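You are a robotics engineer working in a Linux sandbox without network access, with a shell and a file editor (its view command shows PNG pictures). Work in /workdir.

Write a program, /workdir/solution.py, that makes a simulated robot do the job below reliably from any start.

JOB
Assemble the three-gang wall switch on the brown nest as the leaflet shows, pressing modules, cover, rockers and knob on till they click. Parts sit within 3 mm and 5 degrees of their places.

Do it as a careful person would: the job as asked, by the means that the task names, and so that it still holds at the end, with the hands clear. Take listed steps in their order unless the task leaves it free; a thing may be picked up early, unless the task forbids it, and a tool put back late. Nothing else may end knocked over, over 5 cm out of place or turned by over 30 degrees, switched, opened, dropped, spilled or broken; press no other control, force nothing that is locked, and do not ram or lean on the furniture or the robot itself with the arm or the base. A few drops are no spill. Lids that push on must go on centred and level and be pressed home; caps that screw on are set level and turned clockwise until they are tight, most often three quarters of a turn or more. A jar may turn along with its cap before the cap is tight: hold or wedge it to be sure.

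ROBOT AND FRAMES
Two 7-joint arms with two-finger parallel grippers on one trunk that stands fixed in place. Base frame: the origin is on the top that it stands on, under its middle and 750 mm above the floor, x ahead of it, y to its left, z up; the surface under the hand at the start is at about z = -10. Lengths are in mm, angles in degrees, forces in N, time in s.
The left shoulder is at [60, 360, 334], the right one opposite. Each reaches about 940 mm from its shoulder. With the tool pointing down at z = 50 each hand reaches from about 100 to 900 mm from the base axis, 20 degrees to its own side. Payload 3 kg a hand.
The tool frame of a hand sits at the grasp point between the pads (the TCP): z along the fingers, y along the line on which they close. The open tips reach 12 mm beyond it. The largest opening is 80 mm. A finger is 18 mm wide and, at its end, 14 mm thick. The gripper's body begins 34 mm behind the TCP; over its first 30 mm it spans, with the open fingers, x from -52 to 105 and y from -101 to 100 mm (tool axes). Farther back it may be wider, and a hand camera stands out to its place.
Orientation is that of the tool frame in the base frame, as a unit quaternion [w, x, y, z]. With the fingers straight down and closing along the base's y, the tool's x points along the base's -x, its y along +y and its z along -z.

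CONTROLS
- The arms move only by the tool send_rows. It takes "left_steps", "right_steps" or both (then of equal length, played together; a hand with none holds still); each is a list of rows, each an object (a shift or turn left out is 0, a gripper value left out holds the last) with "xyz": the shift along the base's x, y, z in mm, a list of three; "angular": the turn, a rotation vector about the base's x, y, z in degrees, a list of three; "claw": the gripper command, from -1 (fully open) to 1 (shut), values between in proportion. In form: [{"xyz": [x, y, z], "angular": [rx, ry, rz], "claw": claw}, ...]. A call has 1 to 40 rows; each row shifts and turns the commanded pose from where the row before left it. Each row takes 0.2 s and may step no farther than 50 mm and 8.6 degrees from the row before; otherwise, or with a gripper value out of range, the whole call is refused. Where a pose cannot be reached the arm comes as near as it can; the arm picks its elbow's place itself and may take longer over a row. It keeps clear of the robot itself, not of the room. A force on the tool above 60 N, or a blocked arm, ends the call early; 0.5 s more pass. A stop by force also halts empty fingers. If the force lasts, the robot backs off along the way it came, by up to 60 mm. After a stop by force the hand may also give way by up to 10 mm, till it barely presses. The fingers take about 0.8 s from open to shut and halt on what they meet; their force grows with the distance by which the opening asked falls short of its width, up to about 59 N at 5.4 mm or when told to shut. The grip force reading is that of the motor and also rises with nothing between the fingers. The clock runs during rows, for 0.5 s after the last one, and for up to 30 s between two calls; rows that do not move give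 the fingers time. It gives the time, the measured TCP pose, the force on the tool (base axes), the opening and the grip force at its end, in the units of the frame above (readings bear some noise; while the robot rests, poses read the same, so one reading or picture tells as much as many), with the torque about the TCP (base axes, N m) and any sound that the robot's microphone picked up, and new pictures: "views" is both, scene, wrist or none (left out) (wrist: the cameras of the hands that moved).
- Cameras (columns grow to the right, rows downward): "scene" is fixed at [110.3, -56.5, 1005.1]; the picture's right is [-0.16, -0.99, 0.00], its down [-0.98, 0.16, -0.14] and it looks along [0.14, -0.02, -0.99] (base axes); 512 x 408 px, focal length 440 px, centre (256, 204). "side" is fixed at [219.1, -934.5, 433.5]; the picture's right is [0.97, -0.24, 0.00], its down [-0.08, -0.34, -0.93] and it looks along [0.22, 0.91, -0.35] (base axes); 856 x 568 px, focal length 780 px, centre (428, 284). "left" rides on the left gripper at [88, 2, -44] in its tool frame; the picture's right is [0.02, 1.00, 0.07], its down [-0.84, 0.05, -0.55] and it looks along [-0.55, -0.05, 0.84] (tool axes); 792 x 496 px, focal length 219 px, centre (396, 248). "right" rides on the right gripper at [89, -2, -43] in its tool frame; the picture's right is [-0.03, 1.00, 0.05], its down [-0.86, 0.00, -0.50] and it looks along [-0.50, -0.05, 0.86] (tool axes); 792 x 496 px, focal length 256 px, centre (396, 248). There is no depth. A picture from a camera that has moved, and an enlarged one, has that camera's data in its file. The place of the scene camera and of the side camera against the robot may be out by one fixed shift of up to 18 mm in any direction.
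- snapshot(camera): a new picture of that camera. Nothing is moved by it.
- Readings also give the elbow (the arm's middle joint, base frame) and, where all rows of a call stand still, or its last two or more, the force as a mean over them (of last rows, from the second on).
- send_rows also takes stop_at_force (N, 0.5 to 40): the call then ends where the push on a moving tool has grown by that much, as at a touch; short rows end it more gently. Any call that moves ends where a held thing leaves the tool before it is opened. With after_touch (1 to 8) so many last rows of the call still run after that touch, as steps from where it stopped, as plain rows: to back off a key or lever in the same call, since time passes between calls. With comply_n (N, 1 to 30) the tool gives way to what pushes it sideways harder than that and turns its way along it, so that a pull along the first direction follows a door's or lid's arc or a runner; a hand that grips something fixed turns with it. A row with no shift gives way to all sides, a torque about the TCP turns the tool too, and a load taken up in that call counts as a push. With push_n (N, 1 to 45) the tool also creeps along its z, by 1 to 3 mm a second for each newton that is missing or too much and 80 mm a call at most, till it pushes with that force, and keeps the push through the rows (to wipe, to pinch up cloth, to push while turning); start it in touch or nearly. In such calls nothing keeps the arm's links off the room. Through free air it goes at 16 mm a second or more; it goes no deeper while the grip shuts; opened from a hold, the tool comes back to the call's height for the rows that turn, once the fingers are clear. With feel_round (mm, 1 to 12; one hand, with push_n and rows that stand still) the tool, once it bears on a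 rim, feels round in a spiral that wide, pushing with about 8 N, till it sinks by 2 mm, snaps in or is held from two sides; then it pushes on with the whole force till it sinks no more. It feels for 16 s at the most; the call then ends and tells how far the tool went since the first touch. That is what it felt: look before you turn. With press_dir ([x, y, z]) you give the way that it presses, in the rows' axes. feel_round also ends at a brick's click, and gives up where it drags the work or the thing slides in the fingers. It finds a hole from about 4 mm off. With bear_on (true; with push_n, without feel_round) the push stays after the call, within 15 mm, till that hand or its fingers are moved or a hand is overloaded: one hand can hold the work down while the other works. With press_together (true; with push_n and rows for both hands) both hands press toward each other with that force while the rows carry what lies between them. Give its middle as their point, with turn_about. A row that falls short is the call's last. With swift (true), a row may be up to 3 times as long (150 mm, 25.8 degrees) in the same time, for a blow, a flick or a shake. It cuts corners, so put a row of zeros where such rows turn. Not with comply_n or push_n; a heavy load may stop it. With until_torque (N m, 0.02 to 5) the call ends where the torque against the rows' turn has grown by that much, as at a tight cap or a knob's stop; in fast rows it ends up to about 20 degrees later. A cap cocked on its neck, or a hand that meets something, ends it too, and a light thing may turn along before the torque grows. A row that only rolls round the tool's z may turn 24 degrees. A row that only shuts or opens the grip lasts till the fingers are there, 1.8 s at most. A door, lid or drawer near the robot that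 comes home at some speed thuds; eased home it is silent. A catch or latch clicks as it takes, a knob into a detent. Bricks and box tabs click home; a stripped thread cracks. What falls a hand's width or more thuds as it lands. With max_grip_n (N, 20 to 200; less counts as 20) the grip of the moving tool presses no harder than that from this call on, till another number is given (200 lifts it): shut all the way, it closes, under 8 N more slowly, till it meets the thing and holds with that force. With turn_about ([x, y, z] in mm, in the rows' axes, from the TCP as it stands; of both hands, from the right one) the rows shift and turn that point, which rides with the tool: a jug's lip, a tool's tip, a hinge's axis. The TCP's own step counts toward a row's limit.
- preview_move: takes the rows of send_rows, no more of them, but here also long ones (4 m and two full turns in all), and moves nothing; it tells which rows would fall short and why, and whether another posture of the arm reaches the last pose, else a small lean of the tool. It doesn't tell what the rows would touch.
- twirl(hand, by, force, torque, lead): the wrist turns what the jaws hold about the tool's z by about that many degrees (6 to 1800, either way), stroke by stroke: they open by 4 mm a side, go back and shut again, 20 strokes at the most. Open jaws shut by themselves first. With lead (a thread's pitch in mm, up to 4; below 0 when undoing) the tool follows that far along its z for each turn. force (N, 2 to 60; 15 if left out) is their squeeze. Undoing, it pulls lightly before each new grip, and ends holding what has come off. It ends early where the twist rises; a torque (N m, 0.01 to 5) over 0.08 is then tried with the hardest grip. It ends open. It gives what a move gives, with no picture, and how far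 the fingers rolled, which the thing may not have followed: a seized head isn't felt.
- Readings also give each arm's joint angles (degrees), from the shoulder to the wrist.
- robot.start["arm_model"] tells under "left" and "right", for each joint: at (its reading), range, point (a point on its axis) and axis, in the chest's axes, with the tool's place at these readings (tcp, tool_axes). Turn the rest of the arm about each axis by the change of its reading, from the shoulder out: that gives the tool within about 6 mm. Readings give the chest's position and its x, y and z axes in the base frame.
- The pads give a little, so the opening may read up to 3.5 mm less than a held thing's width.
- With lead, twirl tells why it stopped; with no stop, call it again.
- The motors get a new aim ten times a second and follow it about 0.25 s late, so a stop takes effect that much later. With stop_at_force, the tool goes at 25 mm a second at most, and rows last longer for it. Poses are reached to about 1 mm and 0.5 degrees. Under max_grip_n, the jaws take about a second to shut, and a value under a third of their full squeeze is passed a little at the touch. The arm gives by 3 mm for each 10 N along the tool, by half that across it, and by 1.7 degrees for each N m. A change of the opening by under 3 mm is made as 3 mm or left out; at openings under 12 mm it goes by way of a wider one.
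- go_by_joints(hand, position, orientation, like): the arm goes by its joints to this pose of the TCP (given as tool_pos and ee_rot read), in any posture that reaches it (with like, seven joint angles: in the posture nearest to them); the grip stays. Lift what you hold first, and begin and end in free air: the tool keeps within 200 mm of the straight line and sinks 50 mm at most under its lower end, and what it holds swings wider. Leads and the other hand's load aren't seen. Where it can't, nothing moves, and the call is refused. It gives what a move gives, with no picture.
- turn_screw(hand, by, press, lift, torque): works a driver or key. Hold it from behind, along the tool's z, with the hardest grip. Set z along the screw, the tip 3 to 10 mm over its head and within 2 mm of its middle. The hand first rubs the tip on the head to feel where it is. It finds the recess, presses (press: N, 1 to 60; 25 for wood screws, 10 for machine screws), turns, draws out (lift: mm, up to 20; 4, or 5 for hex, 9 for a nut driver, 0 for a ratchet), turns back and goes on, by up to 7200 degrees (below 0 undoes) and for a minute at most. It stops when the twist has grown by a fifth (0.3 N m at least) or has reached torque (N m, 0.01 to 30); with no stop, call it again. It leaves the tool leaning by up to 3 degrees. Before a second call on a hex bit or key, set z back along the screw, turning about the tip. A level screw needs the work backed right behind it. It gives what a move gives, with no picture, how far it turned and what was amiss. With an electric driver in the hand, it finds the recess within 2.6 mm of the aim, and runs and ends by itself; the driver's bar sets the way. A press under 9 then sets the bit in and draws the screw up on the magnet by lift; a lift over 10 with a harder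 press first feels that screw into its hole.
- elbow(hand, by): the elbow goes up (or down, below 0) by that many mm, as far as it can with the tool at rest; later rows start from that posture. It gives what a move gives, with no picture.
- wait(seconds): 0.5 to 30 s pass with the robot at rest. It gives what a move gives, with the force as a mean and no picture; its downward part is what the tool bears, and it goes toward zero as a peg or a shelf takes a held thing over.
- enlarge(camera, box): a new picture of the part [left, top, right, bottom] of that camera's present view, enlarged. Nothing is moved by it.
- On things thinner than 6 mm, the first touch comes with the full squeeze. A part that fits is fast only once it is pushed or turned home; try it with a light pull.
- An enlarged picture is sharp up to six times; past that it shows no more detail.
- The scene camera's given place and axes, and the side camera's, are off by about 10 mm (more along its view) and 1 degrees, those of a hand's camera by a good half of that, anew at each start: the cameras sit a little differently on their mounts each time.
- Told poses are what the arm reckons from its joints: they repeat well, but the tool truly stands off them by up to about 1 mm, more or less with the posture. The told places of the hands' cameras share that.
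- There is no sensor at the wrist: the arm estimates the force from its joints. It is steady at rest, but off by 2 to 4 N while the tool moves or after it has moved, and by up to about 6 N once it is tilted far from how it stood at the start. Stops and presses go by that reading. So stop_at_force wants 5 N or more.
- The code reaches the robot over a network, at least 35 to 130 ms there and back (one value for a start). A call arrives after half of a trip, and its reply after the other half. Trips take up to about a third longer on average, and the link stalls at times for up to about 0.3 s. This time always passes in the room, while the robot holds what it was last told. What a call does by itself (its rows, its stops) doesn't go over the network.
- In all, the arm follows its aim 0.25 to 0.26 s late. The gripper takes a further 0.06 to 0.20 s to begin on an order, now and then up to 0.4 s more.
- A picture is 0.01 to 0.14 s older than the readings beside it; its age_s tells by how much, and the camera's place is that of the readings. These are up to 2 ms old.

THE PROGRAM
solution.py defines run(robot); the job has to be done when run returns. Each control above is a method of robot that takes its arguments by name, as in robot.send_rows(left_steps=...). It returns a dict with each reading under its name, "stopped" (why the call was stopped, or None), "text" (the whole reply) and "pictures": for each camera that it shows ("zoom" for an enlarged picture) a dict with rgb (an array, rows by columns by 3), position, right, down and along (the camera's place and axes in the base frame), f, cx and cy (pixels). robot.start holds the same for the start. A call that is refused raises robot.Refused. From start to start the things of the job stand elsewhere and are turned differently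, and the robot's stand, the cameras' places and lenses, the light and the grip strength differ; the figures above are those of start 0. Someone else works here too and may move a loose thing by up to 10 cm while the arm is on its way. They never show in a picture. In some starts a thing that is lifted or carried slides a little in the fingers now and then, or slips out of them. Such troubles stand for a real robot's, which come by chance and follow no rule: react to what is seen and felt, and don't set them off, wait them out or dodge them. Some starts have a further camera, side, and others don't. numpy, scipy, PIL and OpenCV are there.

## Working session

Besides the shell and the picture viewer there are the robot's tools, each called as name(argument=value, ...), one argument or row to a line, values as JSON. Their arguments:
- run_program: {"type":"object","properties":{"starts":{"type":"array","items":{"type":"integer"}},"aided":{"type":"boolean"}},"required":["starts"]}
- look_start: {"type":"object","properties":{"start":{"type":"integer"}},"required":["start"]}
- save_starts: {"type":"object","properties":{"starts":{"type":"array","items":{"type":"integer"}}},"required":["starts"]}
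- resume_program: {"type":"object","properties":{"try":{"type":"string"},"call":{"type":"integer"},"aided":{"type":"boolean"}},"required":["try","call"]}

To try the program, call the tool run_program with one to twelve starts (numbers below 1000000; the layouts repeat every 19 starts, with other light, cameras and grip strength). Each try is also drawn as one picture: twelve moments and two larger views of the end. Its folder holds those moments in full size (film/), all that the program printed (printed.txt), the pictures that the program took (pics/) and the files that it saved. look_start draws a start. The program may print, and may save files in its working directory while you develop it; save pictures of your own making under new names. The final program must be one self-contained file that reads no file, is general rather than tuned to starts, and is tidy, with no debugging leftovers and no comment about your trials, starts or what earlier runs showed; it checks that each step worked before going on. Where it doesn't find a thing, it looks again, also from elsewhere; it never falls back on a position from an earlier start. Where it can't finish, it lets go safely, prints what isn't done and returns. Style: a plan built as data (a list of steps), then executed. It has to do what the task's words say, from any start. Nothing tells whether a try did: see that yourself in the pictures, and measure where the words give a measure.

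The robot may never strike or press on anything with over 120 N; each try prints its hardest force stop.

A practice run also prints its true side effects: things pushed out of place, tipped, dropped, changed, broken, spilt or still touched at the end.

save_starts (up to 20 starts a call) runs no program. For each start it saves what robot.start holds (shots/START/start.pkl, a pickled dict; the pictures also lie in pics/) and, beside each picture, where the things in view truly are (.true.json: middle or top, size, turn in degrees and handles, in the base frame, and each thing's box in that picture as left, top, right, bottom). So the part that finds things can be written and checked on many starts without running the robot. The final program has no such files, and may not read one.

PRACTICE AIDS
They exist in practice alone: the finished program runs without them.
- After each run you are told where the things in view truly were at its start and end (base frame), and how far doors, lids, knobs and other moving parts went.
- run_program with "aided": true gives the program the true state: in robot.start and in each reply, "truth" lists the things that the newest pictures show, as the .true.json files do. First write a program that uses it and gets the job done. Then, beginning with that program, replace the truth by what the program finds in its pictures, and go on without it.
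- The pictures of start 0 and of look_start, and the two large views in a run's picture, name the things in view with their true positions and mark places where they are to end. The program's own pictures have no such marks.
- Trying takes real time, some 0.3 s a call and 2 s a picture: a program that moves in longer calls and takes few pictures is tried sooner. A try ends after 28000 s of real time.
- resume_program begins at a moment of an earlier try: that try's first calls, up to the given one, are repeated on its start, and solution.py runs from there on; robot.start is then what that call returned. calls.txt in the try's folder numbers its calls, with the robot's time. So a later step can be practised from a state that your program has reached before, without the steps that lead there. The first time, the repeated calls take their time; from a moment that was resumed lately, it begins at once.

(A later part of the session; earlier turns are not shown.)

```bash
cd /workdir && cat src/i_scout.py src/d_colour.py
```

```text
# ----------------------------------------------------------------------------------------------
# Looking for things, and reading the leaflet
# ----------------------------------------------------------------------------------------------

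POSSIBLE, SURE, CERTAIN, PERFECT = 0.24, 0.38, 0.52, 0.7   # grades of how well edges and colours match
NEAR, FAR = 240, 450    # the camera's distance for a close look and for a search
FLAT, LOOSE = (7, 7, 1, 0.7, 0.7, 7, 0), (6, 6, 8, 13, 13, 13, 0)   # how far a fit may shift, turn and grow
LOOK_YAWS = (0, -50, 50, -100, 100)
OVERVIEWS = [pointing((380, y, 380), 0, 28) for y in (-460, -200, 60)]
STATIONS = [(340, -200), (340, 60), (340, -460), (340, 320), (200, -660), (520, -300), (520, 150),
            (150, -100), (150, 150), (450, -660), (300, 600)]

# Where the leaflet draws the three slots, left to right: the modules' tops and fronts in its
# third panel, and the finished switch from above.
MODULE_TOPS = np.array([(39.3, 218), (51.5, 214.5), (63.3, 210)])
MODULE_FRONTS = np.array([(34, 204.7), (45.7, 200.7), (57.3, 197.3)])
FROM_ABOVE = np.array([(136.7, 63.7), (151.3, 63.7), (166.3, 63.7)])
MODULE_LOOKS = {"light module": ((MODULE_TOPS, "black"), (MODULE_FRONTS, "black")),
                "dimmer module": ((MODULE_TOPS, "white"), (MODULE_FRONTS, "blue")),
                "heater module": ((MODULE_TOPS, "orange"), (MODULE_FRONTS, "orange"))}
CAP_LOOKS = {"white rocker": ((FROM_ABOVE + (0, 3.5), "white"), (FROM_ABOVE - (0, 3.5), "white")),
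             "red rocker": ((FROM_ABOVE + (0, 8), "red"), (FROM_ABOVE - (0, 8), "red")),
             "knob": ((FROM_ABOVE + (0, 2.5), "amber"), (FROM_ABOVE - (0, 2.5), "tan"))}


def on_leaflet(places):
    return apply(LEAFLET_FACE, np.insert(np.reshape(places, (-1, 2)).astype(float), 2, 0, 1))


def spot_leaflet(views, table):
    """The rough pose of the big white board that leans back, facing the robot."""
    inner = on_leaflet(lattice(np.linspace(-195, 195, 9), np.linspace(12, 260, 6)))
    outer = np.vstack([on_leaflet(lattice([-226, 226], np.linspace(12, 240, 6))),
                       on_leaflet(lattice(np.linspace(-195, 195, 9), [-20]))])
    points = np.vstack([inner, outer])
    weights = np.concatenate([np.full(len(inner), 1 / len(inner)), np.full(len(outer), -1 / len(outer))])
    pixels = lattice(*(np.arange(0.0, length, 4) for length in views[0].size))
    maps = [cv2.blur((likeness(view, pixels)["white"] - 0.5) * unexplained(view, pixels), (3, 3)) for view in views]
    tries = lattice(np.arange(250, 800, 25), np.arange(-600, 601, 25), np.arange(-140, -39, 10), [1.0]).reshape(-1, 4)
    random = np.random.default_rng(0)
    for scatter in (1, 0.5, 0.25, 0):
        flat = (points[:, 0] + 1j * points[:, 1]) * tries[:, 3:] * np.exp(1j * np.radians(tries[:, 2:3]))
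        world = np.stack([flat.real + tries[:, :1], flat.imag + tries[:, 1:2], table + points[:, 2] * tries[:, 3:]], -1)
        score = sum(ndimage.map_coordinates(white, np.moveaxis(view.project(world) / 4, -1, 0), order=0) @ weights
                    for white, view in zip(maps, views))
        tries = np.repeat(tries[np.argsort(-score)[:20]], 60, 0) + scatter * random.normal(0, [12, 12, 4, 0.04], (1200, 4))
    x, y, yaw, _ = tries.mean(0)
    return shift(x, y, table) @ turn(z=yaw)


def read_order(view, pose, looks):
    """Which of the named parts the leaflet shows in which slot, left to right; None if that is not clear."""
    slides = lattice(np.arange(-4, 5), np.arange(-4, 5)).reshape(-1, 1, 2)
    patch = lattice(np.linspace(-3, 3, 5), np.linspace(-1.5, 1.5, 5)).reshape(-1, 2)

    def match(place, colour):
        pixels = view.project(apply(pose, on_leaflet(place + slides + patch)))
        return likeness(view, pixels)[colour].reshape(len(slides), -1).mean(1)

    fits = {(name, slot): sum(match(places[slot], colour) for places, colour in marks)
            for name, marks in looks.items() for slot in range(3)}
    (best, order), (second, _), *_ = sorted(((sum(fits[name, slot] for slot, name in enumerate(order)).max(), order)
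                                             for order in itertools.permutations(looks)), reverse=True)
    return order if best > 2 and best > second + 0.3 else None


def best_of(fits):
    return max(fits, key=lambda fit: fit[0], default=(0, None))


def better(plain, other):
    """Of two fits, the plainer one unless the other matches clearly better."""
    return other if other[0] > max(1.15 * plain[0], SURE + 0.06) else plain


class Scout:
    """Keeps what is known of the bench in step with what the hands' cameras show."""

    def __init__(self, arms):
        self.arms, self.bench = arms, arms.bench
        self.overviews, self.searches = [], 0

    def view(self, but=None, points=None, margin=0.0):
        view = self.arms.active.look(points, margin)
        view.screens += self.bench.fixtures() + self.bench.plates + self.bench.small_things(but)
        return view

    def look_from(self, place, distance, yaws=LOOK_YAWS, tilts=(30, 45)):
        """Takes a camera to that distance from a place, looking down on it."""
        mount = self.arms.active.mount
        poses = [pointing(place, yaw, tilt) @ shift(*-apply(mount, [0, 0, distance])) for yaw in yaws for tilt in tilts]
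        self.arms.go_to_any(poses, np.linspace(0, 2, len(poses)))

    def survey(self):
        """Finds the leaflet and the bare mat from high over everything."""
        hand, bench, views = self.arms.active, self.bench, []
        for pose in OVERVIEWS:
            hand.move(pose, within=5)
            views.append(hand.look())
            bench.note_bare_mat(views[-1])
        self.overviews = views
        self.fit_leaflet(views, spot_leaflet(views, bench.table))

    def fit_leaflet(self, views, pose):
        leaflet = self.bench.leaflet
        pose = shift(z=self.bench.table - pose[2, 3]) @ rigid(pose)
        leaflet.pose, _ = max((fit_pose(views, leaflet.shape, pose @ grow(size), (18, 18, 0, 0, 0, 4, 4), 28)
                               for size in (0.93, 1.0, 1.07)), key=lambda fit: fit[1])
        self.bench.map_ground()

    def read_leaflet(self):
        """The modules and the parts that go on them, each from left to right."""
        leaflet = self.bench.leaflet
        for across, tilt in ((0, -10), (70, -5), (-50, -15), (110, 0)):
            place = apply(leaflet.pose, [across, 0, 0]) + [0, 0, 350]
            self.arms.go_to_any([pointing(place, heading(leaflet.pose[:3, 1]) + yaw, tilt) for yaw in (0, -20, 20)],
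                                np.array([0, 2, 2]))
            hand = self.arms.active
            self.fit_leaflet([*self.overviews, hand.look(apply(leaflet.pose, leaflet.shape.points), 25)], leaflet.pose)
            modules, caps = (read_order(hand.look(apply(leaflet.pose, on_leaflet(places)), 25), leaflet.pose, looks)
                             for places, looks in ((MODULE_TOPS, MODULE_LOOKS), (FROM_ABOVE, CAP_LOOKS)))
            if modules and caps and modules.index("dimmer module") == caps.index("knob"):
                return modules, caps
        raise Trouble("the leaflet could not be read")

    def judge(self, view, thing, poses, spread, reach):
        """The best fit from any of these poses, graded by its edges, its colours and whether it rests on something."""
        fits = [fit_pose([view], thing.shape, pose, spread, reach) for pose in poses]
        if spread == LOOSE:
            fits += [fit_pose([view], thing.shape, pose, spread, reach / 2) for pose, _ in fits]
        relief = self.bench.relief(thing)

        def grounded(pose):
            points = apply(pose, thing.shape.edge_samples[0])
            amiss = max(self.bench.table - points[:, 2].min(), relief.headroom(points, 4) - max(thing.levels))
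            return np.clip(1.5 - amiss / 6, 0, 1)

        return best_of((quality * agreement(view, thing.shape, pose) * grounded(pose), pose)
                       for pose, quality in fits if colours_fit(view, thing.shape, pose))

    def likely(self, view, thing, poses, slack, count):
        """A few unlike ones of these poses, slid to where they match the view's colours best."""
        matches = sorted(match_colours(view, thing.shape, poses, slack, 0.2), key=lambda match: -match[0])
        chosen = []
        for score, pose in matches:
            if len(chosen) < count and score > max(0.38, 0.8 * matches[0][0]) and all(
                    norm(turn_between(rigid(pose), rigid(other))) > 20 or abs(pose[2, 3] - other[2, 3]) > 5
                    for other in chosen):
                chosen.append(pose)
        return chosen

    def recognise(self, thing, place):
        """The likeliest pose of a thing that shows in front of a place, with how well it matches."""
        bench, shape = self.bench, thing.shape
        slack = 0.5 * shape.radius + 4
        view = self.view(thing, place[None], 1.2 * shape.radius + slack)
        ray = np.array([view.on_level(view.project(place), bench.table + rise) for rise in range(70, 7, -2)])
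        perch = ray[np.argmax(bench.relief(thing).headroom(ray[:, None], 2) < 9)]
        places = [view.on_level(view.project(place), ray[-1, 2] + level * bench.size) for level in thing.levels]
        places += [perch] if thing.last_place is not None and perch[2] > ray[-1, 2] + 3 else []
        poses = [shape.resting(turn(z=yaw) @ turn(x=x, y=y) @ grow(bench.size), place, place[2] - 8)
                 for place in places for x, y in thing.rests
                 for yaw in range(0, 360 // thing.folds if (x + y) % 180 == 0 else 360, 12)]
        spread = (4, 4, 0, 0, 0, 10, 7) if thing is bench.nest else (4, 4, 0.7, 0, 0, 10, 1)
        best = self.judge(view, thing, self.likely(view, thing, poses, slack, 8), spread, 4 + shape.radius / 10)
        if best[0] < CERTAIN and thing.last_place is not None:
            attitudes = [turn(*vector) for vector in Rotation.random(1200, 0).as_rotvec(degrees=True)]
            poses = [shift(*perch) @ each @ grow(bench.size) @ shift(*-shape.middle) for each in attitudes]
            best = better(best, self.judge(view, thing, self.likely(view, thing, poses, slack, 14), LOOSE, 7))
        return best

    def search_here(self, things, centre, reach, enough):
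        """Looks for the things within reach of a place that the camera has in view.

        Returns those that it may have seen but that do not match well enough, each with its place.
        """
        bench, view, matches = self.bench, self.view(), []
        bench.note_bare_mat(view)
        places = lattice(*(np.arange(-reach, reach, 2.0) + mid for mid in centre[:2]), [bench.table + 12])[:, :, 0]
        pixels = view.project(places)
        seen = likeness(view, pixels)
        for thing in things:
            clear = cv2.erode(unexplained(view, pixels).astype(np.float32), disc(1))
            cells = []
            for colour in thing.badge:
                found = patches(seen[colour] * clear, (1 - seen["mat"]) * clear, thing.shape.radius / 2)
                cells += [cell for cell in found[:3] if all(norm(np.subtract(cell, other)) > 4 for other in cells)]
            for cell in cells:
                score, pose = self.recognise(thing, places[cell])
                if score > SURE and view.hidden(apply(pose, thing.shape.points), self.arms.active.screens()).any():
                    score = SURE
                matches += [(score, thing, pose)] if score > POSSIBLE else []
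                if score > PERFECT:
                    view.screens.append((thing.shape, pose))
                    break
        taken, doubts = [], []
        for score, thing, pose in sorted(matches, key=lambda match: -match[0]):
            spot = view.on_level(view.project(apply(pose, thing.shape.middle)), bench.table + 10)
            if thing.pose is None and all(norm(spot - other) > 20 for other in taken):
                if score > enough:
                    thing.pose = pose if thing.folds > 1 else bench.facing_front(pose)
                    thing.last_place = thing.middle
                    taken.append(spot)
                else:
                    doubts.append((thing, spot))
        return doubts

    def find(self, *wanted):
        """Looks for those things whose poses are not known, first near where they were, then all over the bench."""
        self.searches += 1
        yaws = np.roll(LOOK_YAWS, self.searches)
        lookouts = [([thing], thing.last_place, distance, yaws + spin)
                    for thing in wanted if thing.last_place is not None
                    for distance, spin in ((NEAR, 0), (NEAR + 90, 180), (NEAR - 40, 90))]
        lookouts += [(wanted, station, FAR, LOOK_YAWS) for station in STATIONS]
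        while lookouts:
            sought, place, distance, yaws = lookouts.pop(0)
            if any(thing.pose is None for thing in sought):
                with suppress(Trouble):
                    self.look_from([*place[:2], self.bench.table], distance, yaws)
                    doubts = self.search_here([thing for thing in wanted if thing.pose is None],
                                              place, 0.7 * distance, CERTAIN if distance == FAR else SURE)
                    lookouts[:0] = [([thing], spot, NEAR, LOOK_YAWS) for thing, spot in doubts if distance == FAR]

    def check(self, thing):
        """Measures a thing anew from close by; forgets its pose if it is not there."""
        view = self.view(thing, apply(thing.pose, thing.shape.points), 12)
        poses = [rigid(thing.pose) @ grow(self.bench.size)]
        score, pose = better(*(self.judge(view, thing, poses, spread, 9) for spread in (FLAT, LOOSE)))
        thing.last_place = thing.middle
        thing.pose = pose if score > SURE else None
        return thing.pose is not None

    def view_of_work(self, part, pose):
        """A close view of the nest's top and of a part that is supposed to be at this pose."""
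        top = apply(self.bench.nest.pose, outline(80, 80, GRID_TOP))
        view = self.view(part, np.vstack([top, apply(pose, part.shape.points)]), 6)
        view.screens.append((part.shape, pose))
        return view

    def follow_work(self, view):
        """Moves the nest and the parts fitted so far to where this view shows them."""
        nest = self.bench.nest
        built = [thing for thing in self.bench.things.values() if thing.seated] or [nest]
        sights = [(view, thing.shape, lambda by, place=inv(nest.pose) @ thing.pose: nudge(nest.pose, by) @ place)
                  for thing in built]
        change, quality = align(sights, (3, 3, 2, 0, 0, 2, 0), 4)
        if quality < 0.3:
            raise Trouble("the work on the nest does not look as it should")
        correction = nudge(nest.pose, change) @ inv(nest.pose)
        for thing in {nest, *built}:
            thing.pose = correction @ thing.pose


# ----------------------------------------------------------------------------------------------
# Finding things by their colours
# ----------------------------------------------------------------------------------------------

# The palest and the deepest tint of each colour, and its range of lightness against the mat's.
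COLOURS = {
    "teal": ((-0.9, -0.06), (-1.8, -0.15), (-0.4, 1.2)),
    "black": ((0.06, -0.05), (-0.06, 0.08), (-2.5, -0.25)),
    "grey": ((0.06, -0.05), (-0.08, 0.1), (-0.6, 0.6)),
    "steel": ((0.08, -0.08), (-0.08, 0.08), (-0.3, 1.3)),
    "white": ((0.08, -0.1), (-0.08, 0.06), (0.0, 2.5)),
    "orange": ((0.5, -0.45), (0.8, -1.4), (-0.8, 1.2)),
    "amber": ((0.3, -0.4), (0.45, -1.6), (-1.3, 1.5)),
    "red": ((0.4, 0.0), (1.8, 0.0), (-1.2, 1.2)),
    "blue": ((-0.25, 0.35), (-0.75, 0.65), (-1.2, 1.0)),
    "tan": ((0.12, -0.2), (0.26, -0.65), (-0.8, 1.3)),
    "brown": ((0.28, -0.1), (0.6, -0.36), (-1.6, 0.4)),
}
NEUTRAL = {"black", "grey", "steel", "white"}


def likeness(view, pixels):
    """For each colour and the mat, how well the pixels pass for it, from 0 to 1."""
    colours = {**COLOURS, "mat": (0.5 * view.mat, 1.5 * view.mat, (-1.6, 0.8))}
    tones, misfits = view.tones(pixels), []
    for pale, deep, (darkest, lightest) in colours.values():
        way, tint = np.subtract(deep, pale), tones[..., :2] - pale
        along = np.clip(tint @ way / (way @ way), 0, 1)[..., None] * way
        light = tones[..., 2] - np.clip(tones[..., 2], darkest, lightest)
        misfits.append((norm(tint - along) / (0.06 + 0.12 * norm(along + pale))) ** 2 + (light / 0.2) ** 2)
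    least = np.min(misfits, 0)
    return dict(zip(colours, np.exp((least - misfits) / 2 - (least / 12) ** 2).astype(np.float32)))


def unexplained(view, pixels):
    """Which pixels show something other than the shapes that the view is known to have in it."""
    seen, clear = likeness(view, pixels), view.contains(pixels)
    for shape, pose in view.screens:
        colours = {solid.colour for solid in shape.solids}
        colours |= NEUTRAL if colours & NEUTRAL else set()
        fits = None in colours or np.max([seen[colour] for colour in colours], 0) > 0.15
        clear &= ~(fits & (render(view, shape, pose, pixels) >= 0))
    return clear


def match_colours(view, shape, poses, slack, credit):
    """Slides poses that lie at one place, by up to slack, to where the view has the shape's colours.

    Returns for each pose how well its colours match there, from 0 to 1, and the pose as slid.
    Pixels that other things may account for match with the given credit.
    """
    middle = apply(poses[0], shape.middle)
    cell = shape.radius / 19
    steps = int(slack / cell)
    offsets = np.arange(-23 - steps, 24 + steps) * cell * view.pixels_per_mm(middle)
    offsets *= norm(view.rays(view.project(middle)))
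    pixels = view.project(middle) + lattice(offsets, offsets)
    clear = unexplained(view, pixels).astype(np.float32)
    seen = {colour: match * clear for colour, match in likeness(view, pixels).items()}
    colours = np.array([solid.colour for solid in shape.solids] + [""])
    own = np.max([seen[colour] for colour in colours[:-1]], 0)

    def total(image, mask):
        return cv2.matchTemplate(image, mask.astype(np.float32), cv2.TM_CCORR)

    matches = []
    for pose in poses:
        drawn = colours[render(view, shape, pose, pixels[steps:steps + 47, steps:steps + 47])]
        inside = drawn != ""
        halo = cv2.dilate(inside.astype(np.uint8), disc(2)) > ndimage.binary_fill_holes(inside)
        hits = sum(total(seen[colour] + credit * (1 - clear), drawn == colour) for colour in set(colours[:-1]))
        score = hits / (inside.sum() + 1 + total(own, halo))
        column, row = np.unravel_index(score.argmax(), score.shape)
        centre = apply(pose, shape.middle)
        slid = view.on_level(view.project(centre) + offsets[[23 + column, 23 + row]], centre[2])
        matches.append((float(score.max()), shift(*(slid - centre)) @ pose if steps else pose))
    return matches


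def agreement(view, shape, pose):
    """How well the colours of a shape at this pose match the view; less if most of it would be hidden."""
    in_sight = 1 - view.hidden(apply(pose, shape.edge_samples[0][::3]), view.screens).mean()
    return match_colours(view, shape, [pose], 0, 0.7)[0][0] * min(in_sight / 0.4, 1)


def colours_fit(view, shape, pose):
    """Whether the view has the shape's colours where nothing hides it, even on small amber marks."""
    corners, camera = view.project(apply(pose, shape.points)), view.pose[:3, 3]
    pixels = lattice(*np.linspace(corners.min(0), corners.max(0), 70).T).reshape(-1, 2)
    depths, solids = shape.cast(apply(inv(pose), camera), view.rays(pixels) @ inv(pose)[:3, :3].T)
    shown = np.isfinite(depths) & view.contains(pixels)
    others = [screen for screen in view.screens if screen[0] is not shape]
    shown[shown] = ~view.hidden(camera + view.rays(pixels[shown]) * depths[shown, None], others)
    seen, colours = likeness(view, pixels[shown]), np.array([solid.colour for solid in shape.solids])[solids[shown]]
    fits = np.array([seen[colour][index] > 0.1 for index, colour in enumerate(colours)])
    marks = fits[colours == "amber"]
    return fits.sum() > 0.45 * len(fits) and (len(marks) < 15 or marks.mean() > 0.25)


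def patches(match, others, radius):
    """The cells of a map, best first, around which a patch of about this radius stands alone."""
    contrast = cv2.GaussianBlur(match, (0, 0), 0.5 * radius) - cv2.GaussianBlur(others, (0, 0), 1.1 * radius)
    cells = np.argwhere((contrast == cv2.dilate(contrast, disc(radius))) & (contrast > 0.06))
    return sorted(map(tuple, cells), key=lambda cell: -contrast[cell])
```

```bash
cd /workdir && cat src/f_hand.py; cat z_debug.py; cat sim.py; cat dl.sh
```

```text
# ----------------------------------------------------------------------------------------------
# The hands and their cameras
# ----------------------------------------------------------------------------------------------

TIP, PAD_MIDDLE = 11.94, 3.25


class Trouble(Exception):
    """Something did not go as planned."""


class Refusal(Trouble):
    """The robot would not carry out a call."""


class Link:
    """The robot's controls, its latest readings and the number of clicks that it has heard."""

    def __init__(self, robot):
        self.robot, self.readings, self.clicks = robot, dict(robot.start), 0

    def call(self, control, **arguments):
        try:
            reply = getattr(self.robot, control)(**arguments)
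        except self.robot.Refused as refusal:
            raise Refusal(f"{control} was refused: {refusal}") from refusal
        self.readings.update(reply)
        self.clicks += any(sound in str(reply.get("heard")) for sound in ("snap", "click"))
        return reply


def camera_pose(picture):
    return frame(picture["position"], [picture[axis] for axis in ("right", "down", "along")])


def finger_poses(opening):
    return [turn(z=yaw) @ shift(y=opening / 2) for yaw in (0, 180)]


def finger_points(opening):
    tip = lattice(np.linspace(-8.7, 8.7, 7), np.linspace(0, 14.36, 6), [TIP]).reshape(-1, 3)
    points = np.vstack([tip, FINGER.points, FINGER.edge_samples[0][::7], KNUCKLE.points])
    return np.vstack([apply(pose, points) for pose in finger_poses(opening)])


def row(a, b):
    return {"xyz": (b[:3, 3] - a[:3, 3]).tolist(), "angular": turn_between(a, b).tolist()}


def apart(a, b):
    """How far two poses lie apart, a degree counting as a millimetre."""
    return max(norm(a[:3, 3] - b[:3, 3]), norm(turn_between(a, b)))


class Hand:
    def __init__(self, link, side):
        self.link, self.side = link, side
        start = link.readings
        self.chain = Chain(start["arm_model"][side], frame(start["chest position"], start["chest axes"]))
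        self.shoulder = self.chain.points[0]
        outward = np.sign(self.shoulder[1])
        self.parking = pointing(self.shoulder + [190, 260 * outward, 46], 45 * outward)
        self.lens = start["pictures"][side]
        self.told_mount = self.mount = inv(self.pose) @ camera_pose(self.lens)
        self.casts, self.mat = {side: 0.0, "zoom": 0.0}, None
        self.shunned = []   # tool poses that did not work out

    def reading(self, name):
        return np.array(self.link.readings[f"{self.side}_{name}"])

    @property
    def pose(self):
        return frame(self.reading("tool_pos"), Rotation.from_quat(np.roll(self.reading("ee_rot"), -1)).as_matrix().T)

    @property
    def opening(self):
        return float(self.reading("width"))

    def send(self, rows, **options):
        """Plays the rows and tells why they were stopped, if they were."""
        for first in range(0, len(rows), 40):
            reply = self.link.call("send_rows", **{f"{self.side}_steps": rows[first:first + 40]}, **options)
            if reply["stopped"]:
                return reply["stopped"]
        return None

    def rows(self, poses, pace):
        rows = []
        for a, b in itertools.pairwise([self.pose, *poses]):
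            count = int(max(norm(b[:3, 3] - a[:3, 3]) / pace, norm(turn_between(a, b)) / 8.4)) + 1
            rows += [row(a, blend(a, b, 1 / count))] * count
        return rows

    def move(self, *poses, pace=35, within=2.0):
        """Goes through the poses in free air and comes to rest at the last one."""
        stopped = self.send(self.rows(poses, pace) + [{}])
        for _ in range(3):
            if stopped or apart(self.pose, poses[-1]) <= within:
                break
            stopped = self.send(self.rows(poses[-1:], pace))
        if stopped:
            raise Trouble(stopped)
        if apart(self.pose, poses[-1]) > within + 2:
            raise Trouble(f"the {self.side} hand fell short of its aim")

    def line_up(self, pose, points, within):
        """Corrects the hand till these points of the tool frame stand right over where the pose has them."""
        for tolerance in np.linspace(within, 2.2 * within, 12):
            if norm((apply(pose, points) - apply(self.pose, points))[:, :2]).max() < tolerance:
                return
            self.send([row(self.pose, blend(self.pose, shift(z=self.pose[2, 3] - pose[2, 3]) @ pose, 0.8))])

    def feel_toward(self, poses, pace, force):
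        """Goes through the poses till the push has grown by that force; tells whether it touched."""
        return self.send(self.rows(poses, pace), stop_at_force=force) is not None

    def push_down(self, force, floor, drag=0.0):
        """Goes down slowly, yielding sideways, till something clicks or the push or the height is reached.

        drag: a level shift to make as soon as the tool bears on something.
        """
        clicks, at_rest, push = self.link.clicks, self.reading("ft_force"), np.zeros(3)
        for _ in range(40):
            if self.link.clicks > clicks or push[2] > force or self.pose[2, 3] < floor + 0.5:
                return
            aside = 0.06 * push[:2] * (push[2] > 8)
            if push[2] > 4:
                aside, drag = aside + drag, 0.0
            if self.send([{"xyz": (np.append(aside, max(floor - self.pose[2, 3], -1.6)) / 4).tolist()}] * 4):
                return
            push = self.reading("ft_force") - at_rest

    def rise(self, height):
        self.send(self.rows([shift(z=height) @ self.pose], 20))

    def swing(self, postures, stride):
        """Goes straight up to the first posture and by its joints through the others. Tells whether it could."""
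        first, last = self.chain.state(postures[[0, -1]])[0]
        if apart(self.pose, first) > 10:
            self.move(first, pace=20, within=np.inf)
        if apart(self.pose, first) < 15:
            for start, goal in itertools.pairwise(postures):
                if not self.hop(start, goal, stride):
                    break
        return apart(self.pose, last) < 15

    def hop(self, start, goal, stride):
        """Goes from one posture to another and tells whether it could.

        A hop that is far or is refused is made by halves, and at last by rows.
        """
        span, middle, tool = np.abs(goal - start).max(), (start + goal) / 2, self.chain.tool_at(goal)
        if span < 70 and apart(self.pose, tool) < stride:
            quaternion = np.roll(Rotation.from_matrix(tool[:3, :3]).as_quat(), 1)
            with suppress(Refusal):
                reply = self.link.call("go_by_joints", hand=self.side, position=tool[:3, 3].tolist(),
                                       orientation=quaternion.tolist(), like=goal.tolist())
                if reply["stopped"]:
                    raise Trouble(reply["stopped"])
                return True
        if span > 12:
            return self.hop(start, middle, stride) and self.hop(middle, goal, stride)
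        if not self.can_reach(tool):
            return False
        self.move(tool, pace=15, within=np.inf)
        return True

    def can_reach(self, pose):
        preview = self.link.call("preview_move", **{f"{self.side}_steps": self.rows([pose], 30)})
        return "every row is in reach" in preview["text"]

    def set_opening(self, opening):
        if abs(opening - self.opening) > 1:
            self.send([{"claw": float(np.clip(1 - opening / 40, -1, 1))}, {}], max_grip_n=30)

    def holds(self):
        """Whether something stays between the shut fingers."""
        self.send([{}] * 5)
        return self.opening > 3

    def screens(self):
        fingers = [(shape, self.pose @ pose) for pose in finger_poses(self.opening) for shape in (FINGER, KNUCKLE)]
        return [*fingers, (PALM, self.pose)]

    def view(self, picture, tool, cast=0.0):
        return View(picture["rgb"], tool @ self.mount, picture["f"], (picture["cx"] - 0.5, picture["cy"] - 0.5),
                    self.screens(), cast, self.mat)

    def look(self, points=None, margin=0.0):
        """A new view from the hand's camera, enlarged to these points and a margin if they are given."""
        if points is None:
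            name, reply = self.side, self.link.call("snapshot", camera=self.side)
        else:
            whole = self.view(self.lens, self.pose)
            pixels = whole.project(np.vstack([points + margin * way for way in (*np.eye(3), *-np.eye(3))]))
            pixels = np.clip(pixels, 0, whole.size)
            half = whole.size / 2 * np.clip((np.ptp(pixels, axis=0) / whole.size).max(), 1 / 6, 1)
            centre = np.clip((pixels.min(0) + pixels.max(0)) / 2, half, whole.size - half)
            corners = np.concatenate([centre - half, centre + half]).round().astype(int).tolist()
            name, reply = "zoom", self.link.call("enlarge", camera=self.side, box=corners)
        picture = reply["pictures"][name]
        return self.view(picture, camera_pose(picture) @ inv(self.told_mount), self.casts[name])

    def calibrate(self):
        """Finds how the camera truly sits, and its colour cast, from the fingers seen against the mat."""
        sights = []
        for opening, groups in ((80, (slice(0, 1), slice(1, 2))), (30, (slice(0, 2),))):
            self.set_opening(opening)
            fingers = finger_poses(self.opening)
            for group in groups:
                view = self.look(np.vstack([apply(self.pose @ pose, FINGER.points) for pose in fingers[group]]), 14)
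                view.pose, view.screens = np.eye(4), []
                sights += [(view, FINGER, lambda by, pose=pose: inv(nudge(self.told_mount, by)) @ pose)
                           for pose in fingers]
        correction, quality = align(sights, (14, 14, 14, 1.2, 1.2, 1.2, 0), 14)
        if quality < 0.45:
            return False
        self.mount = nudge(self.told_mount, correction)
        whole, part = self.look(), sights[-1][0]
        part.pose = whole.pose
        pixels = lattice(*(np.arange(0.0, length, 3) for length in whole.size)).reshape(-1, 2)
        white = np.any([render(whole, FINGER, self.pose @ pose, pixels) > 0 for pose in fingers], 0)
        whole.cast = np.median(whole.tones(pixels[white]), 0)
        tones = whole.tones(pixels)
        mat = np.median(tones[(tones[:, 0] < -0.15) & (tones[:, 0] + tones[:, 1] < -0.25)], 0)
        whole.cast[2] += mat[2]
        same_pixels = whole.project(part.pose[:3, 3] + part.rays(pixels))
        self.casts = {self.side: whole.cast, "zoom": np.median(part.tones(pixels) - whole.tones(same_pixels), 0)}
        self.mat = mat[:2]
        return True




# ---- debug tail (not part of the final program)
import pickle as _pk, time as _tm, builtins as _bi, traceback as _tb
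np.set_printoptions(precision=1,suppress=True,linewidth=200)
_T0=_tm.time();_F=open('debug.txt','w');_V=[];_FITS=[];_J=[];_SUM=[];_PF=[0]
def _log(*a): _bi.print('%4.0f'%(_tm.time()-_T0),*a,file=_F,flush=True)
def print(*a): _log('PRINT',*a);_SUM.append('!'+(lambda t:'SLIP' if 'left the tool' in t else t[:150] if t.startswith('Stopped') else t.split(': ',1)[-1].replace('; trying again','')[:70])(' '.join(map(str,a))))
def _wrap(owner,name,after):
    f=owner[name] if isinstance(owner,dict) else getattr(owner,name)
    def g(*a,**k):
        r=f(*a,**k)
        try: after(r,*a,**k)
        except Exception as e: _log('LOGERR',name,repr(e))
        return r
    owner.__setitem__(name,g) if isinstance(owner,dict) else setattr(owner,name,g)
def _p(T): return 'None' if T is None else '%s yaw%.1f tilt%.1f'%(T[:3,3],heading(T[:3,1])-90,np.degrees(np.arccos(np.clip(rigid(T)[2,2],-1,1))))
def _tp(T): return '%s yaw%.0f tilt%.0f'%(T[:3,3],heading(T[:3,1])-90,np.degrees(np.arcsin(np.clip(T[2,0],-1,1))))
def _look(v,h,*a,**k): v.id=len(_V);_V.append(dict(jpg=cv2.imencode('.png',v.rgb)[1],pose=v.pose,focal=v.focal,centre=v.centre,cast=v.cast,mat=v.mat,tool=h.pose,width=h.opening,side=h.side))
_wrap(Hand,'look',_look)
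def _name(shape):
    for t in([*_J[0].bench.things.values(),_J[0].bench.stand,_J[0].bench.leaflet] if _J else []):
        if t.shape is shape: return t.name
    return ([k for k,v in globals().items() if v is shape and k[0]!='_']+['stand'])[0]
def _align(r,sights,spread,reach):
    v,sh,f=sights[-1];n=_name(sh)
    _FITS.append(dict(view=v.id,name=n,pose=f(r[0]),start=f(0*r[0]),q=r[1],screens=[(_name(s),p) for s,p in v.screens],spread=spread,reach=reach))
    if _tb.extract_stack(limit=4)[0].name!='judge': _log('   fit#%d v%d'%(len(_FITS)-1,v.id),n,'q%.2f'%r[1],r[0])
_wrap(globals(),'align',_align)
def _judge(r,s,v,t,poses,*a):
    k=[i for i in range(len(_FITS)-len(poses),len(_FITS)) if np.allclose(_FITS[i]['pose'],r[1])] if len(poses) else []
    _log('  judge',_tb.extract_stack(limit=3)[0].name,t.name,'v%d'%v.id,'%.2f'%r[0],*(['fit#%d q%.2f'%(k[0],_FITS[k[0]]['q']),_p(r[1]),'d',(r[1]-_FITS[k[0]]['start'])[:3,3]] if k else []))
_wrap(Scout,'judge',_judge)
def _call(r,s,c,**k):
    if c=='preview_move' and 'every row is in reach' not in r['text']: _log('  preview',r['text'][:260])
    if c in('send_rows','go_by_joints','elbow','wait'):
        h='left' if 'left_steps' in k or k.get('hand')=='left' else 'right';rows=k.get(h+'_steps',[]);o={a:b for a,b in k.items() if a not in(h+'_steps','max_grip_n','hand','position','orientation','like')}
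        _log('   ',c[:4],h[0],len(rows),o or '','t%.0f'%r['clock'],r[h+'_tool_pos'],'F',r[h+'_ft_force'],'w',r[h+'_width'],('q %s'%np.round(r[h+'_joint angles']).astype(int)) if len(rows)>8 or not rows else '',r.get('heard') or '',('STOP '+r['stopped'][:120]) if r['stopped'] else '')
        if r.get('heard'): _SUM.append(str(r['heard'])+'%.0f'%max(_PF[-4:]))
        _PF.append(r[h+'_ft_force'][2])
_wrap(Link,'call',_call)
_lc=Link.call
def _lc2(s,c,**k):
    try: return _lc(s,c,**k)
    except Trouble as e: _log('  REFUSED',str(e)[:400]);raise
Link.call=_lc2
_wrap(Arms,'go',lambda r,a,h,p,*x:r or (_log('NOGO',h.side,_tp(p)),_SUM.append('nogo')))
_wrap(Hand,'swing',lambda r,h,w,*a:r or (_log('NOSWING',h.side,*w.round().astype(int)),_SUM.append('noswing')))
_wrap(Job,'__init__',lambda r,j,*a:_J.append(j))
_wrap(Job,'feel_table',lambda r,j:_log('TABLE',j.bench.table))
_wrap(Job,'find_things',lambda r,j:(_log('SIZE',j.bench.size),_SUM.append('table %.1f size %.3f'%(j.bench.table,j.bench.size)),[_log('FOUND',t.name,_p(t.pose)) for t in j.bench.things.values()]))
_wrap(globals(),'read_order',lambda r,*a:(_log('ORDER',r),_SUM.append(''.join(n[0] for n in r or '?'))))
def _nm(r,s,part,seat,*a):
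    m=r
    if m: _log('MOVE',part.name,m.hand.side,'seat' if m.to_seat else 'DETOUR','cost %.1f'%m.cost,'w%.0f'%m.grip.width,'take',_tp(m.take),'put',_tp(m.goal@m.grip.hold))
_wrap(Planner,'next_move',_nm)
_wrap(Job,'pick',lambda r,j,p,m:_SUM.append(p.name[:4]+':'+m.hand.side[0].upper()+('' if m.to_seat else '~')))
_wrap(Hand,'push_down',lambda r,h,f,*a:h.link.clicks or f<30 or _SUM.append('NOCLICK'))
_wrap(Job,'carry_out',lambda r,j,s:_log('DONE',s.part))
_run=run
def run(robot):
    try: _run(robot)
    except Exception as e: _log(_tb.format_exc());_SUM.insert(0,'CRASH %r in %s'%(e,_tb.extract_tb(e.__traceback__)[-1].name))
    finally:
        b=_J[0].bench
        _pk.dump(dict(views=_V,fits=_FITS,ground=b.ground.astype(np.float16),table=b.table,size=b.size,nest=b.nest.pose,leaflet=b.leaflet.pose,stand=b.stand.pose),open('log.pkl','wb'))
        _bi.print(' '.join(k+('x%d'%n if n>1 else '') for k,n in((k,len(list(g))) for k,g in itertools.groupby(_SUM)))[:900],'| %.0f s'%(_tm.time()-_T0))
"""kinematic stand-in for planner tests"""
from dev import *
import json
NAMES={'grid frame':'grid frame','light switch module':'light module','dimmer module':'dimmer module','heater switch module':'heater module','cover frame':'cover frame','white rocker':'white rocker','red rocker':'red rocker','dimmer knob':'knob'}
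def truth(s):
    T={}
    for f in glob.glob(f'/workdir/shots/{s}/pics/*true*'):
        for t in json.load(open(f))['things'] or []: T[(t['name'],tuple(t['centre']))]=t
    return list(T.values())
class FakeRobot:
    class Refused(Exception): pass
    def __init__(s,start):
        s.start=start;s.r={k:v for k,v in start.items() if k!='pictures'};s.n=0
    def bind(s,hands): s.ch={h.side:h.chain for h in hands}
    def play(s,k):
        h='left' if 'left_steps' in k else 'right';T=toolpose(s.r,h);q=np.array([s.r[h+'_joint angles']],float);w=s.r[h+'_width'];worst=0
        for r in k[h+'_steps']:
            p=T[:3,3]+r.get('xyz',0);T=turn(*r.get('angular',(0,0,0)))@T;T[:3,3]=p
            if 'claw' in r: w=40*(1-r['claw'])
            n=s.ch[h].follow(q[0],T)
            if n is None: worst=9
            else: q=n[None]
        return h,T,q[0],w,worst
    def preview_move(s,**k): s.n+=1;return dict(text='every row is in reach' if s.play(k)[4]<2 else 'no')
    def go_by_joints(s,hand,position,orientation,like):
        s.hops+=1;s.r.update({hand+'_tool_pos':position,hand+'_ee_rot':orientation,hand+'_joint angles':like});return dict(s.r,stopped=None)
    hops=0
    def send_rows(s,**k):
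        h,T,q,w,_=s.play(k);s.r.update({h+'_tool_pos':T[:3,3].tolist(),h+'_ee_rot':np.roll(Rotation.from_matrix(T[:3,:3]).as_quat(),1).tolist(),h+'_joint angles':q.tolist(),h+'_width':w});return dict(s.r,stopped=None)
def setup(n):
    st=pickle.load(open(f'/workdir/shots/{n}/start.pkl','rb'));rb=FakeRobot(st);job=Job(rb);rb.bind(job.arms.hands);b=job.bench
    T=truth(n);g={t['name']:t for t in T};gr=g['grid frame'];b.size=g['cover frame']['size'][0]/86;b.table=g['cover frame']['foot_top_z'][0]
    for k,v in NAMES.items():
        t=g[k];th=b.things[v];att=turn(z=t['yaw']+180)@turn(y=t['tilt'])@grow(b.size)
        th.pose=th.shape.resting(att,np.array(t['centre']),b.table+12*b.size*(v=='grid frame'));th.last_place=th.middle
    b.stand.pose=b.things['grid frame'].pose@shift(z=-12)
    b.nest.pose=shift(*gr['centre'][:2],b.table)@turn(z=gr['yaw'])@shift(171,61,0)@grow(b.size);b.nest.last_place=b.nest.middle
    lf=g['switch leaflet'];b.leaflet.pose=b.leaflet.shape.resting(turn(z=lf['yaw'])@grow(lf['size'][0]/420),np.array(lf['centre']),b.table+3)@shift(y=-20)
    b.bare[:]=True
    for t in T:
        if t['name'] in('boxed wall switch','switch bench bin'): 
            H=np.zeros(MAP_PLACES.shape[:2],np.float32);raise_map(H,Shape([box(*[(-x/2-8,x/2+8) for x in t['size'][:2]],(0,135))]),shift(*t['centre'][:2],b.table)@turn(z=t['yaw']));b.bare&=H[::4,::4]<1
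    b.map_ground()
    for h in job.arms.hands: h.move(pointing(h.shoulder+[340,0,46],0,0),h.parking)
    return job
def tp(T): c=coordinates(T);return '(%d,%d y%d t%d)'%(c[0],c[1],c[3],c[5])
def play(job,steps):
    b=job.bench;out=[]
    for step in steps:
        part=b.things[step.part];t0=time.time();o=[]
        for k in range(7):
            try: m=job.planner.next_move(part,job.seat(step))
            except Trouble as e: m=None
            if m is None:
                tools,pulls,costs=job.planner.drags(part)
                try: i=job.arms.go_to_any(tools,costs,15)
                except Trouble: o.append('FAIL%d'%len(tools));break
                o.append('drag%s%.0f'%(job.arms.active.side[0],np.degrees(np.arcsin(tools[i][2,0]))));part.pose=pulls[i]@part.pose;continue
            m.hand.move(m.take);m.hand.set_opening(m.grip.width);job.load=Load(m.grip.hold,m.grip.width,rigid(part.pose));part.pose=None
            try: job.carry(part,m.goal)
            except Trouble as e: o.append('NOCARRY')
            o.append('%s%s%.0f'%(m.hand.side[0].upper(),'' if m.to_seat else '~',m.cost))
            if m.to_seat: break
            part.pose=job.planner.settled(part,m.goal);part.last_place=part.middle
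        part.pose=job.seat(step)@grow(b.size);part.seated=True
        out.append(step.part[:3]+':'+','.join(o)+('[%ds]'%(time.time()-t0) if time.time()-t0>6 else ''))
    return ' '.join(out)+' shun%d hops%d'%(sum(len(h.shunned) for h in job.arms.hands),job.link.robot.hops)
PLAN=make_plan(('light module','dimmer module','heater module'),('white rocker','knob','red rocker'))
def one(n): return '%d %s'%(n,play(setup(n),PLAN))
if __name__=='__main__':
    from multiprocessing import Pool
    for r in Pool(2).imap(one,[int(a) for a in sys.argv[1:]] or range(19)): print(r,flush=True)
# compact log:  sh dl.sh RUN 'sedrange'
sed -n "$2p" runs/$1/debug.txt | grep -v -E "send . 1  t" | sed -E 's/row [0-9, ]+\(/(/; s/STOP stopped in row/STOP/; s/ \((left|right) hand\): the force on the tool changed.*//; s/ +/ /g; s/, /,/g; s/stop_at_force/saf/; s/[{}'"'"']//g; s/send //; s/ module//; s/judge //' | cut -c1-${3:-170}
```

```bash
cd /workdir && cat > /tmp/m.py <<'E'
import cv2,numpy as np
ims=[cv2.resize(cv2.imread(f'/workdir/shots/{n}/pics/000_scene.png'),None,fx=1.5,fy=1.5) for n in (11,14)]
cv2.imwrite('/workdir/v/m.png',np.hstack(ims))
E
python3 /tmp/m.py; cat src/e_chain.py; OMP_NUM_THREADS=1 timeout 550 python3 sim.py
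```

```text
# ----------------------------------------------------------------------------------------------
# The arms' joints
# ----------------------------------------------------------------------------------------------

ARM_RADIUS = 58


def dot(a, b):
    return (a * b).sum(-1, keepdims=True)


def angle_about(axis, a, b):
    return np.arctan2(dot(axis, np.cross(a, b)), dot(a, b))


class Chain:
    """The kinematics of one arm. All methods work on many postures (rows of seven angles) at once."""

    def __init__(self, model, chest):
        self.at = np.array(model["at"])
        self.low, self.high = np.array(model["range"]).T
        self.points, self.axes = apply(chest, model["point"]), np.array(model["axis"]) @ chest[:3, :3].T
        self.axes /= norm(self.axes)[:, None]
        self.tool = chest @ frame(model["tcp"], model["tool_axes"])
        self.skews = np.cross(np.eye(3), self.axes[:, None])

    def state(self, postures):
        """The tool's pose, and a point on each joint's axis with that axis."""
        angles = np.radians(postures - self.at)[..., None, None]
        links = np.zeros((len(postures), 7, 4, 4)) + np.eye(4)
        links[..., :3, :3] += np.sin(angles) * self.skews + (1 - np.cos(angles)) * (self.skews @ self.skews)
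        links[..., :3, 3] = self.points - (links[..., :3, :3] @ self.points[..., None])[..., 0]
        for joint in range(1, 7):
            links[:, joint] = links[:, joint - 1] @ links[:, joint]
        points, axes = ((links[..., :3, :3] @ each[..., None])[..., 0] for each in (self.points, self.axes))
        return links[:, 6] @ self.tool, points + links[..., :3, 3], axes

    def tool_at(self, posture):
        return self.state(posture[None])[0][0]

    def bulk(self, postures):
        """The tool's pose, the middles of balls that fill the arm from elbow to wrist, and the elbow's axis."""
        tools, points, axes = self.state(postures)
        elbow, wrist = points[:, 3], points[:, 4]
        balls = [*np.linspace(elbow, wrist, 6), *(elbow + side * axes[:, 3] for side in (-55, 55)),
                 *(wrist + side * axes[:, 5] for side in (-60, 60))]
        return tools, np.stack(balls, 1), axes[:, 3]

    def margins(self, postures):
        """How far each joint stays from its limits."""
        return np.minimum(postures - self.low, self.high - postures)

    def follow(self, posture, goal):
        """The posture near the given one that puts the tool at a nearby goal, or None."""
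        for _ in range(12):
            (tool,), (points,), (axes,) = self.state(posture[None])
            error = np.concatenate([goal[:3, 3] - tool[:3, 3], 200 * np.radians(turn_between(tool, goal))])
            if norm(error) < 0.5:
                return posture
            rates = np.hstack([np.cross(axes, tool[:3, 3] - points), 200 * axes])
            used = rates * np.clip(self.margins(posture) / 6, 0.02, 1)[:, None]
            change = used @ np.linalg.solve(rates.T @ used + 16 * np.eye(6), error)
            posture = np.clip(posture + np.degrees(change), self.low, self.high)
        return None

    def solve(self, goals):
        """Postures, one for each step of the last joint and each bend of the wrist, that put the tool at the goals.

        Returns them with the indices of their goals.
        """
        (tool,), (points,), (axes,) = self.state(np.array([[0, 0, 0, 90, 0, 90, 0]]))
        senses = np.sign(axes.sum(1)) * [1, 1, 1, 1, 1, 1, -1]
        upper, fore, last = np.diff([*points[1::2], tool[:3, 3]], axis=0) @ [1j, 0, 1]
        choices = lattice(np.radians(np.arange(self.low[6] + 3, self.high[6], 5)), [-1, 1]).reshape(-1, 2)
        roll, branch = senses[6] * choices[:, :1], choices[:, 1:]
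        x, y, z, tcp = (goals[:, None, :3, column] for column in range(4))
        outward = np.sin(roll) * y - np.cos(roll) * x
        reach = tcp - last.imag * outward + last.real * z - points[1]
        with np.errstate(invalid="ignore"):
            fold = np.arccos((dot(reach, reach) - abs(upper) ** 2 - abs(fore) ** 2) / (2 * abs(upper * fore)))
            elbow = fold + np.angle(1j * upper / fore)
            ahead = (upper * np.exp(-1j * elbow) - 1j * fore).real
            seen = dot(reach, outward) - 1j * dot(reach, z)
            bend = np.angle(seen * np.exp(1j * branch * np.arccos(ahead / abs(seen))))
        forearm = np.cos(bend) * outward - np.sin(bend) * z
        hinge = np.cross(reach, forearm)
        hinge /= norm(hinge)[..., None]
        arm = np.cos(elbow) * forearm - np.sin(elbow) * np.cross(hinge, forearm)
        _, left, up = np.eye(3)
        pivot = np.cross(up, arm) * np.sign(dot(hinge, np.cross(up, arm)))
        pivot /= norm(pivot)[..., None] + 1e-12
        postures = senses * np.degrees(np.concatenate(np.broadcast_arrays(
            angle_about(up, left, pivot), angle_about(pivot, up, arm), angle_about(arm, pivot, hinge), elbow,
            angle_about(forearm, hinge, np.cross(outward, z)), bend + np.pi / 2, roll), -1))
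        possible = self.margins(postures).min(-1) > 2
        return postures[possible], np.nonzero(possible)[0]


0 gri:R2 dim:R~8,R4 hea:R~8,R4 lig:L~8,R3 cov:NOCARRY,R2 red:FAIL225[6s] whi:FAIL360[6s] kno:FAIL345 shun33 hops57
1 gri:R2 dim:R~9,R3 hea:L~9,L3 lig:L4 cov:L2 red:L1 whi:L2 kno:L1 shun0 hops71
2 gri:R2 dim:R4 hea:R4 lig:R~8,R3 cov:R2 red:R2 whi:R2 kno:R0 shun0 hops65
3 gri:R2 dim:R5 hea:R4 lig:R3 cov:R2 red:R2 whi:R1 kno:L0 shun0 hops70
4 gri:R1 dim:R5 hea:R4 lig:R~8,R3 cov:R2 red:L1 whi:L1 kno:L1 shun0 hops94
5 gri:R1 dim:R~6,R4 hea:R3 lig:R4 cov:R2 red:R2 whi:R2 kno:R2 shun0 hops68
6 gri:R1 dim:R4 hea:R4 lig:R4 cov:R2 red:L~3,L1 whi:L1 kno:L0 shun0 hops93
7 gri:R2 dim:R4 hea:R~10,R3 lig:R~5,R3 cov:R2 red:NOCARRY,R1 whi:FAIL360 kno:FAIL360 shun20 hops53
8 gri:R2 dim:R4 hea:L3 lig:L4 cov:L2 red:R1 whi:R1 kno:R0 shun0 hops60
9 gri:R2 dim:R4 hea:R4 lig:L~5,L3 cov:L2 red:L1 whi:L1 kno:L0 shun0 hops86
10 gri:R2 dim:R5 hea:R4 lig:R~7,R3 cov:R2 red:R2 whi:R1 kno:R1 shun0 hops82
11 gri:R1 dim:R4 hea:R4 lig:L~7,R3 cov:R2 red:R2 whi:R~29,R~25,L~24,L~24,L~24,L~24,L~24 kno:L0 shun0 hops132
12 gri:R2 dim:R4 hea:R5 lig:R4 cov:R2 red:R1 whi:R0 kno:R0 shun0 hops64
13 gri:R1 dim:R5 hea:R3 lig:R4 cov:R2 red:R1 whi:R0 kno:L0 shun0 hops79
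14 gri:L2 dim:R~23,R~8,R2[10s] hea:dragr55,L~17,L~15,L~15,L~15,L~15,L~15[33s] lig:L~25,L~10,L4[8s] cov:L2 red:R~13,R~13,R~13,R~13,R~13,R~13,R~13[31s] whi:R~7,R3 kno:FAIL259 shun1 hops191
15 gri:R1 dim:R3 hea:L3 lig:L~8,L4 cov:L2 red:L1 whi:L1 kno:L0 shun0 hops75
16 gri:R2 dim:R5 hea:R4 lig:L~5,L4 cov:L2 red:L~3,L1 whi:L1 kno:L0 shun0 hops68
17 gri:R2 dim:R5 hea:R4 lig:L4 cov:L2 red:L1 whi:L2 kno:L1 shun0 hops59
18 gri:R2 dim:R~7,R4 hea:R4 lig:R4 cov:R2 red:R1 whi:R1 kno:R0 shun0 hops89
```

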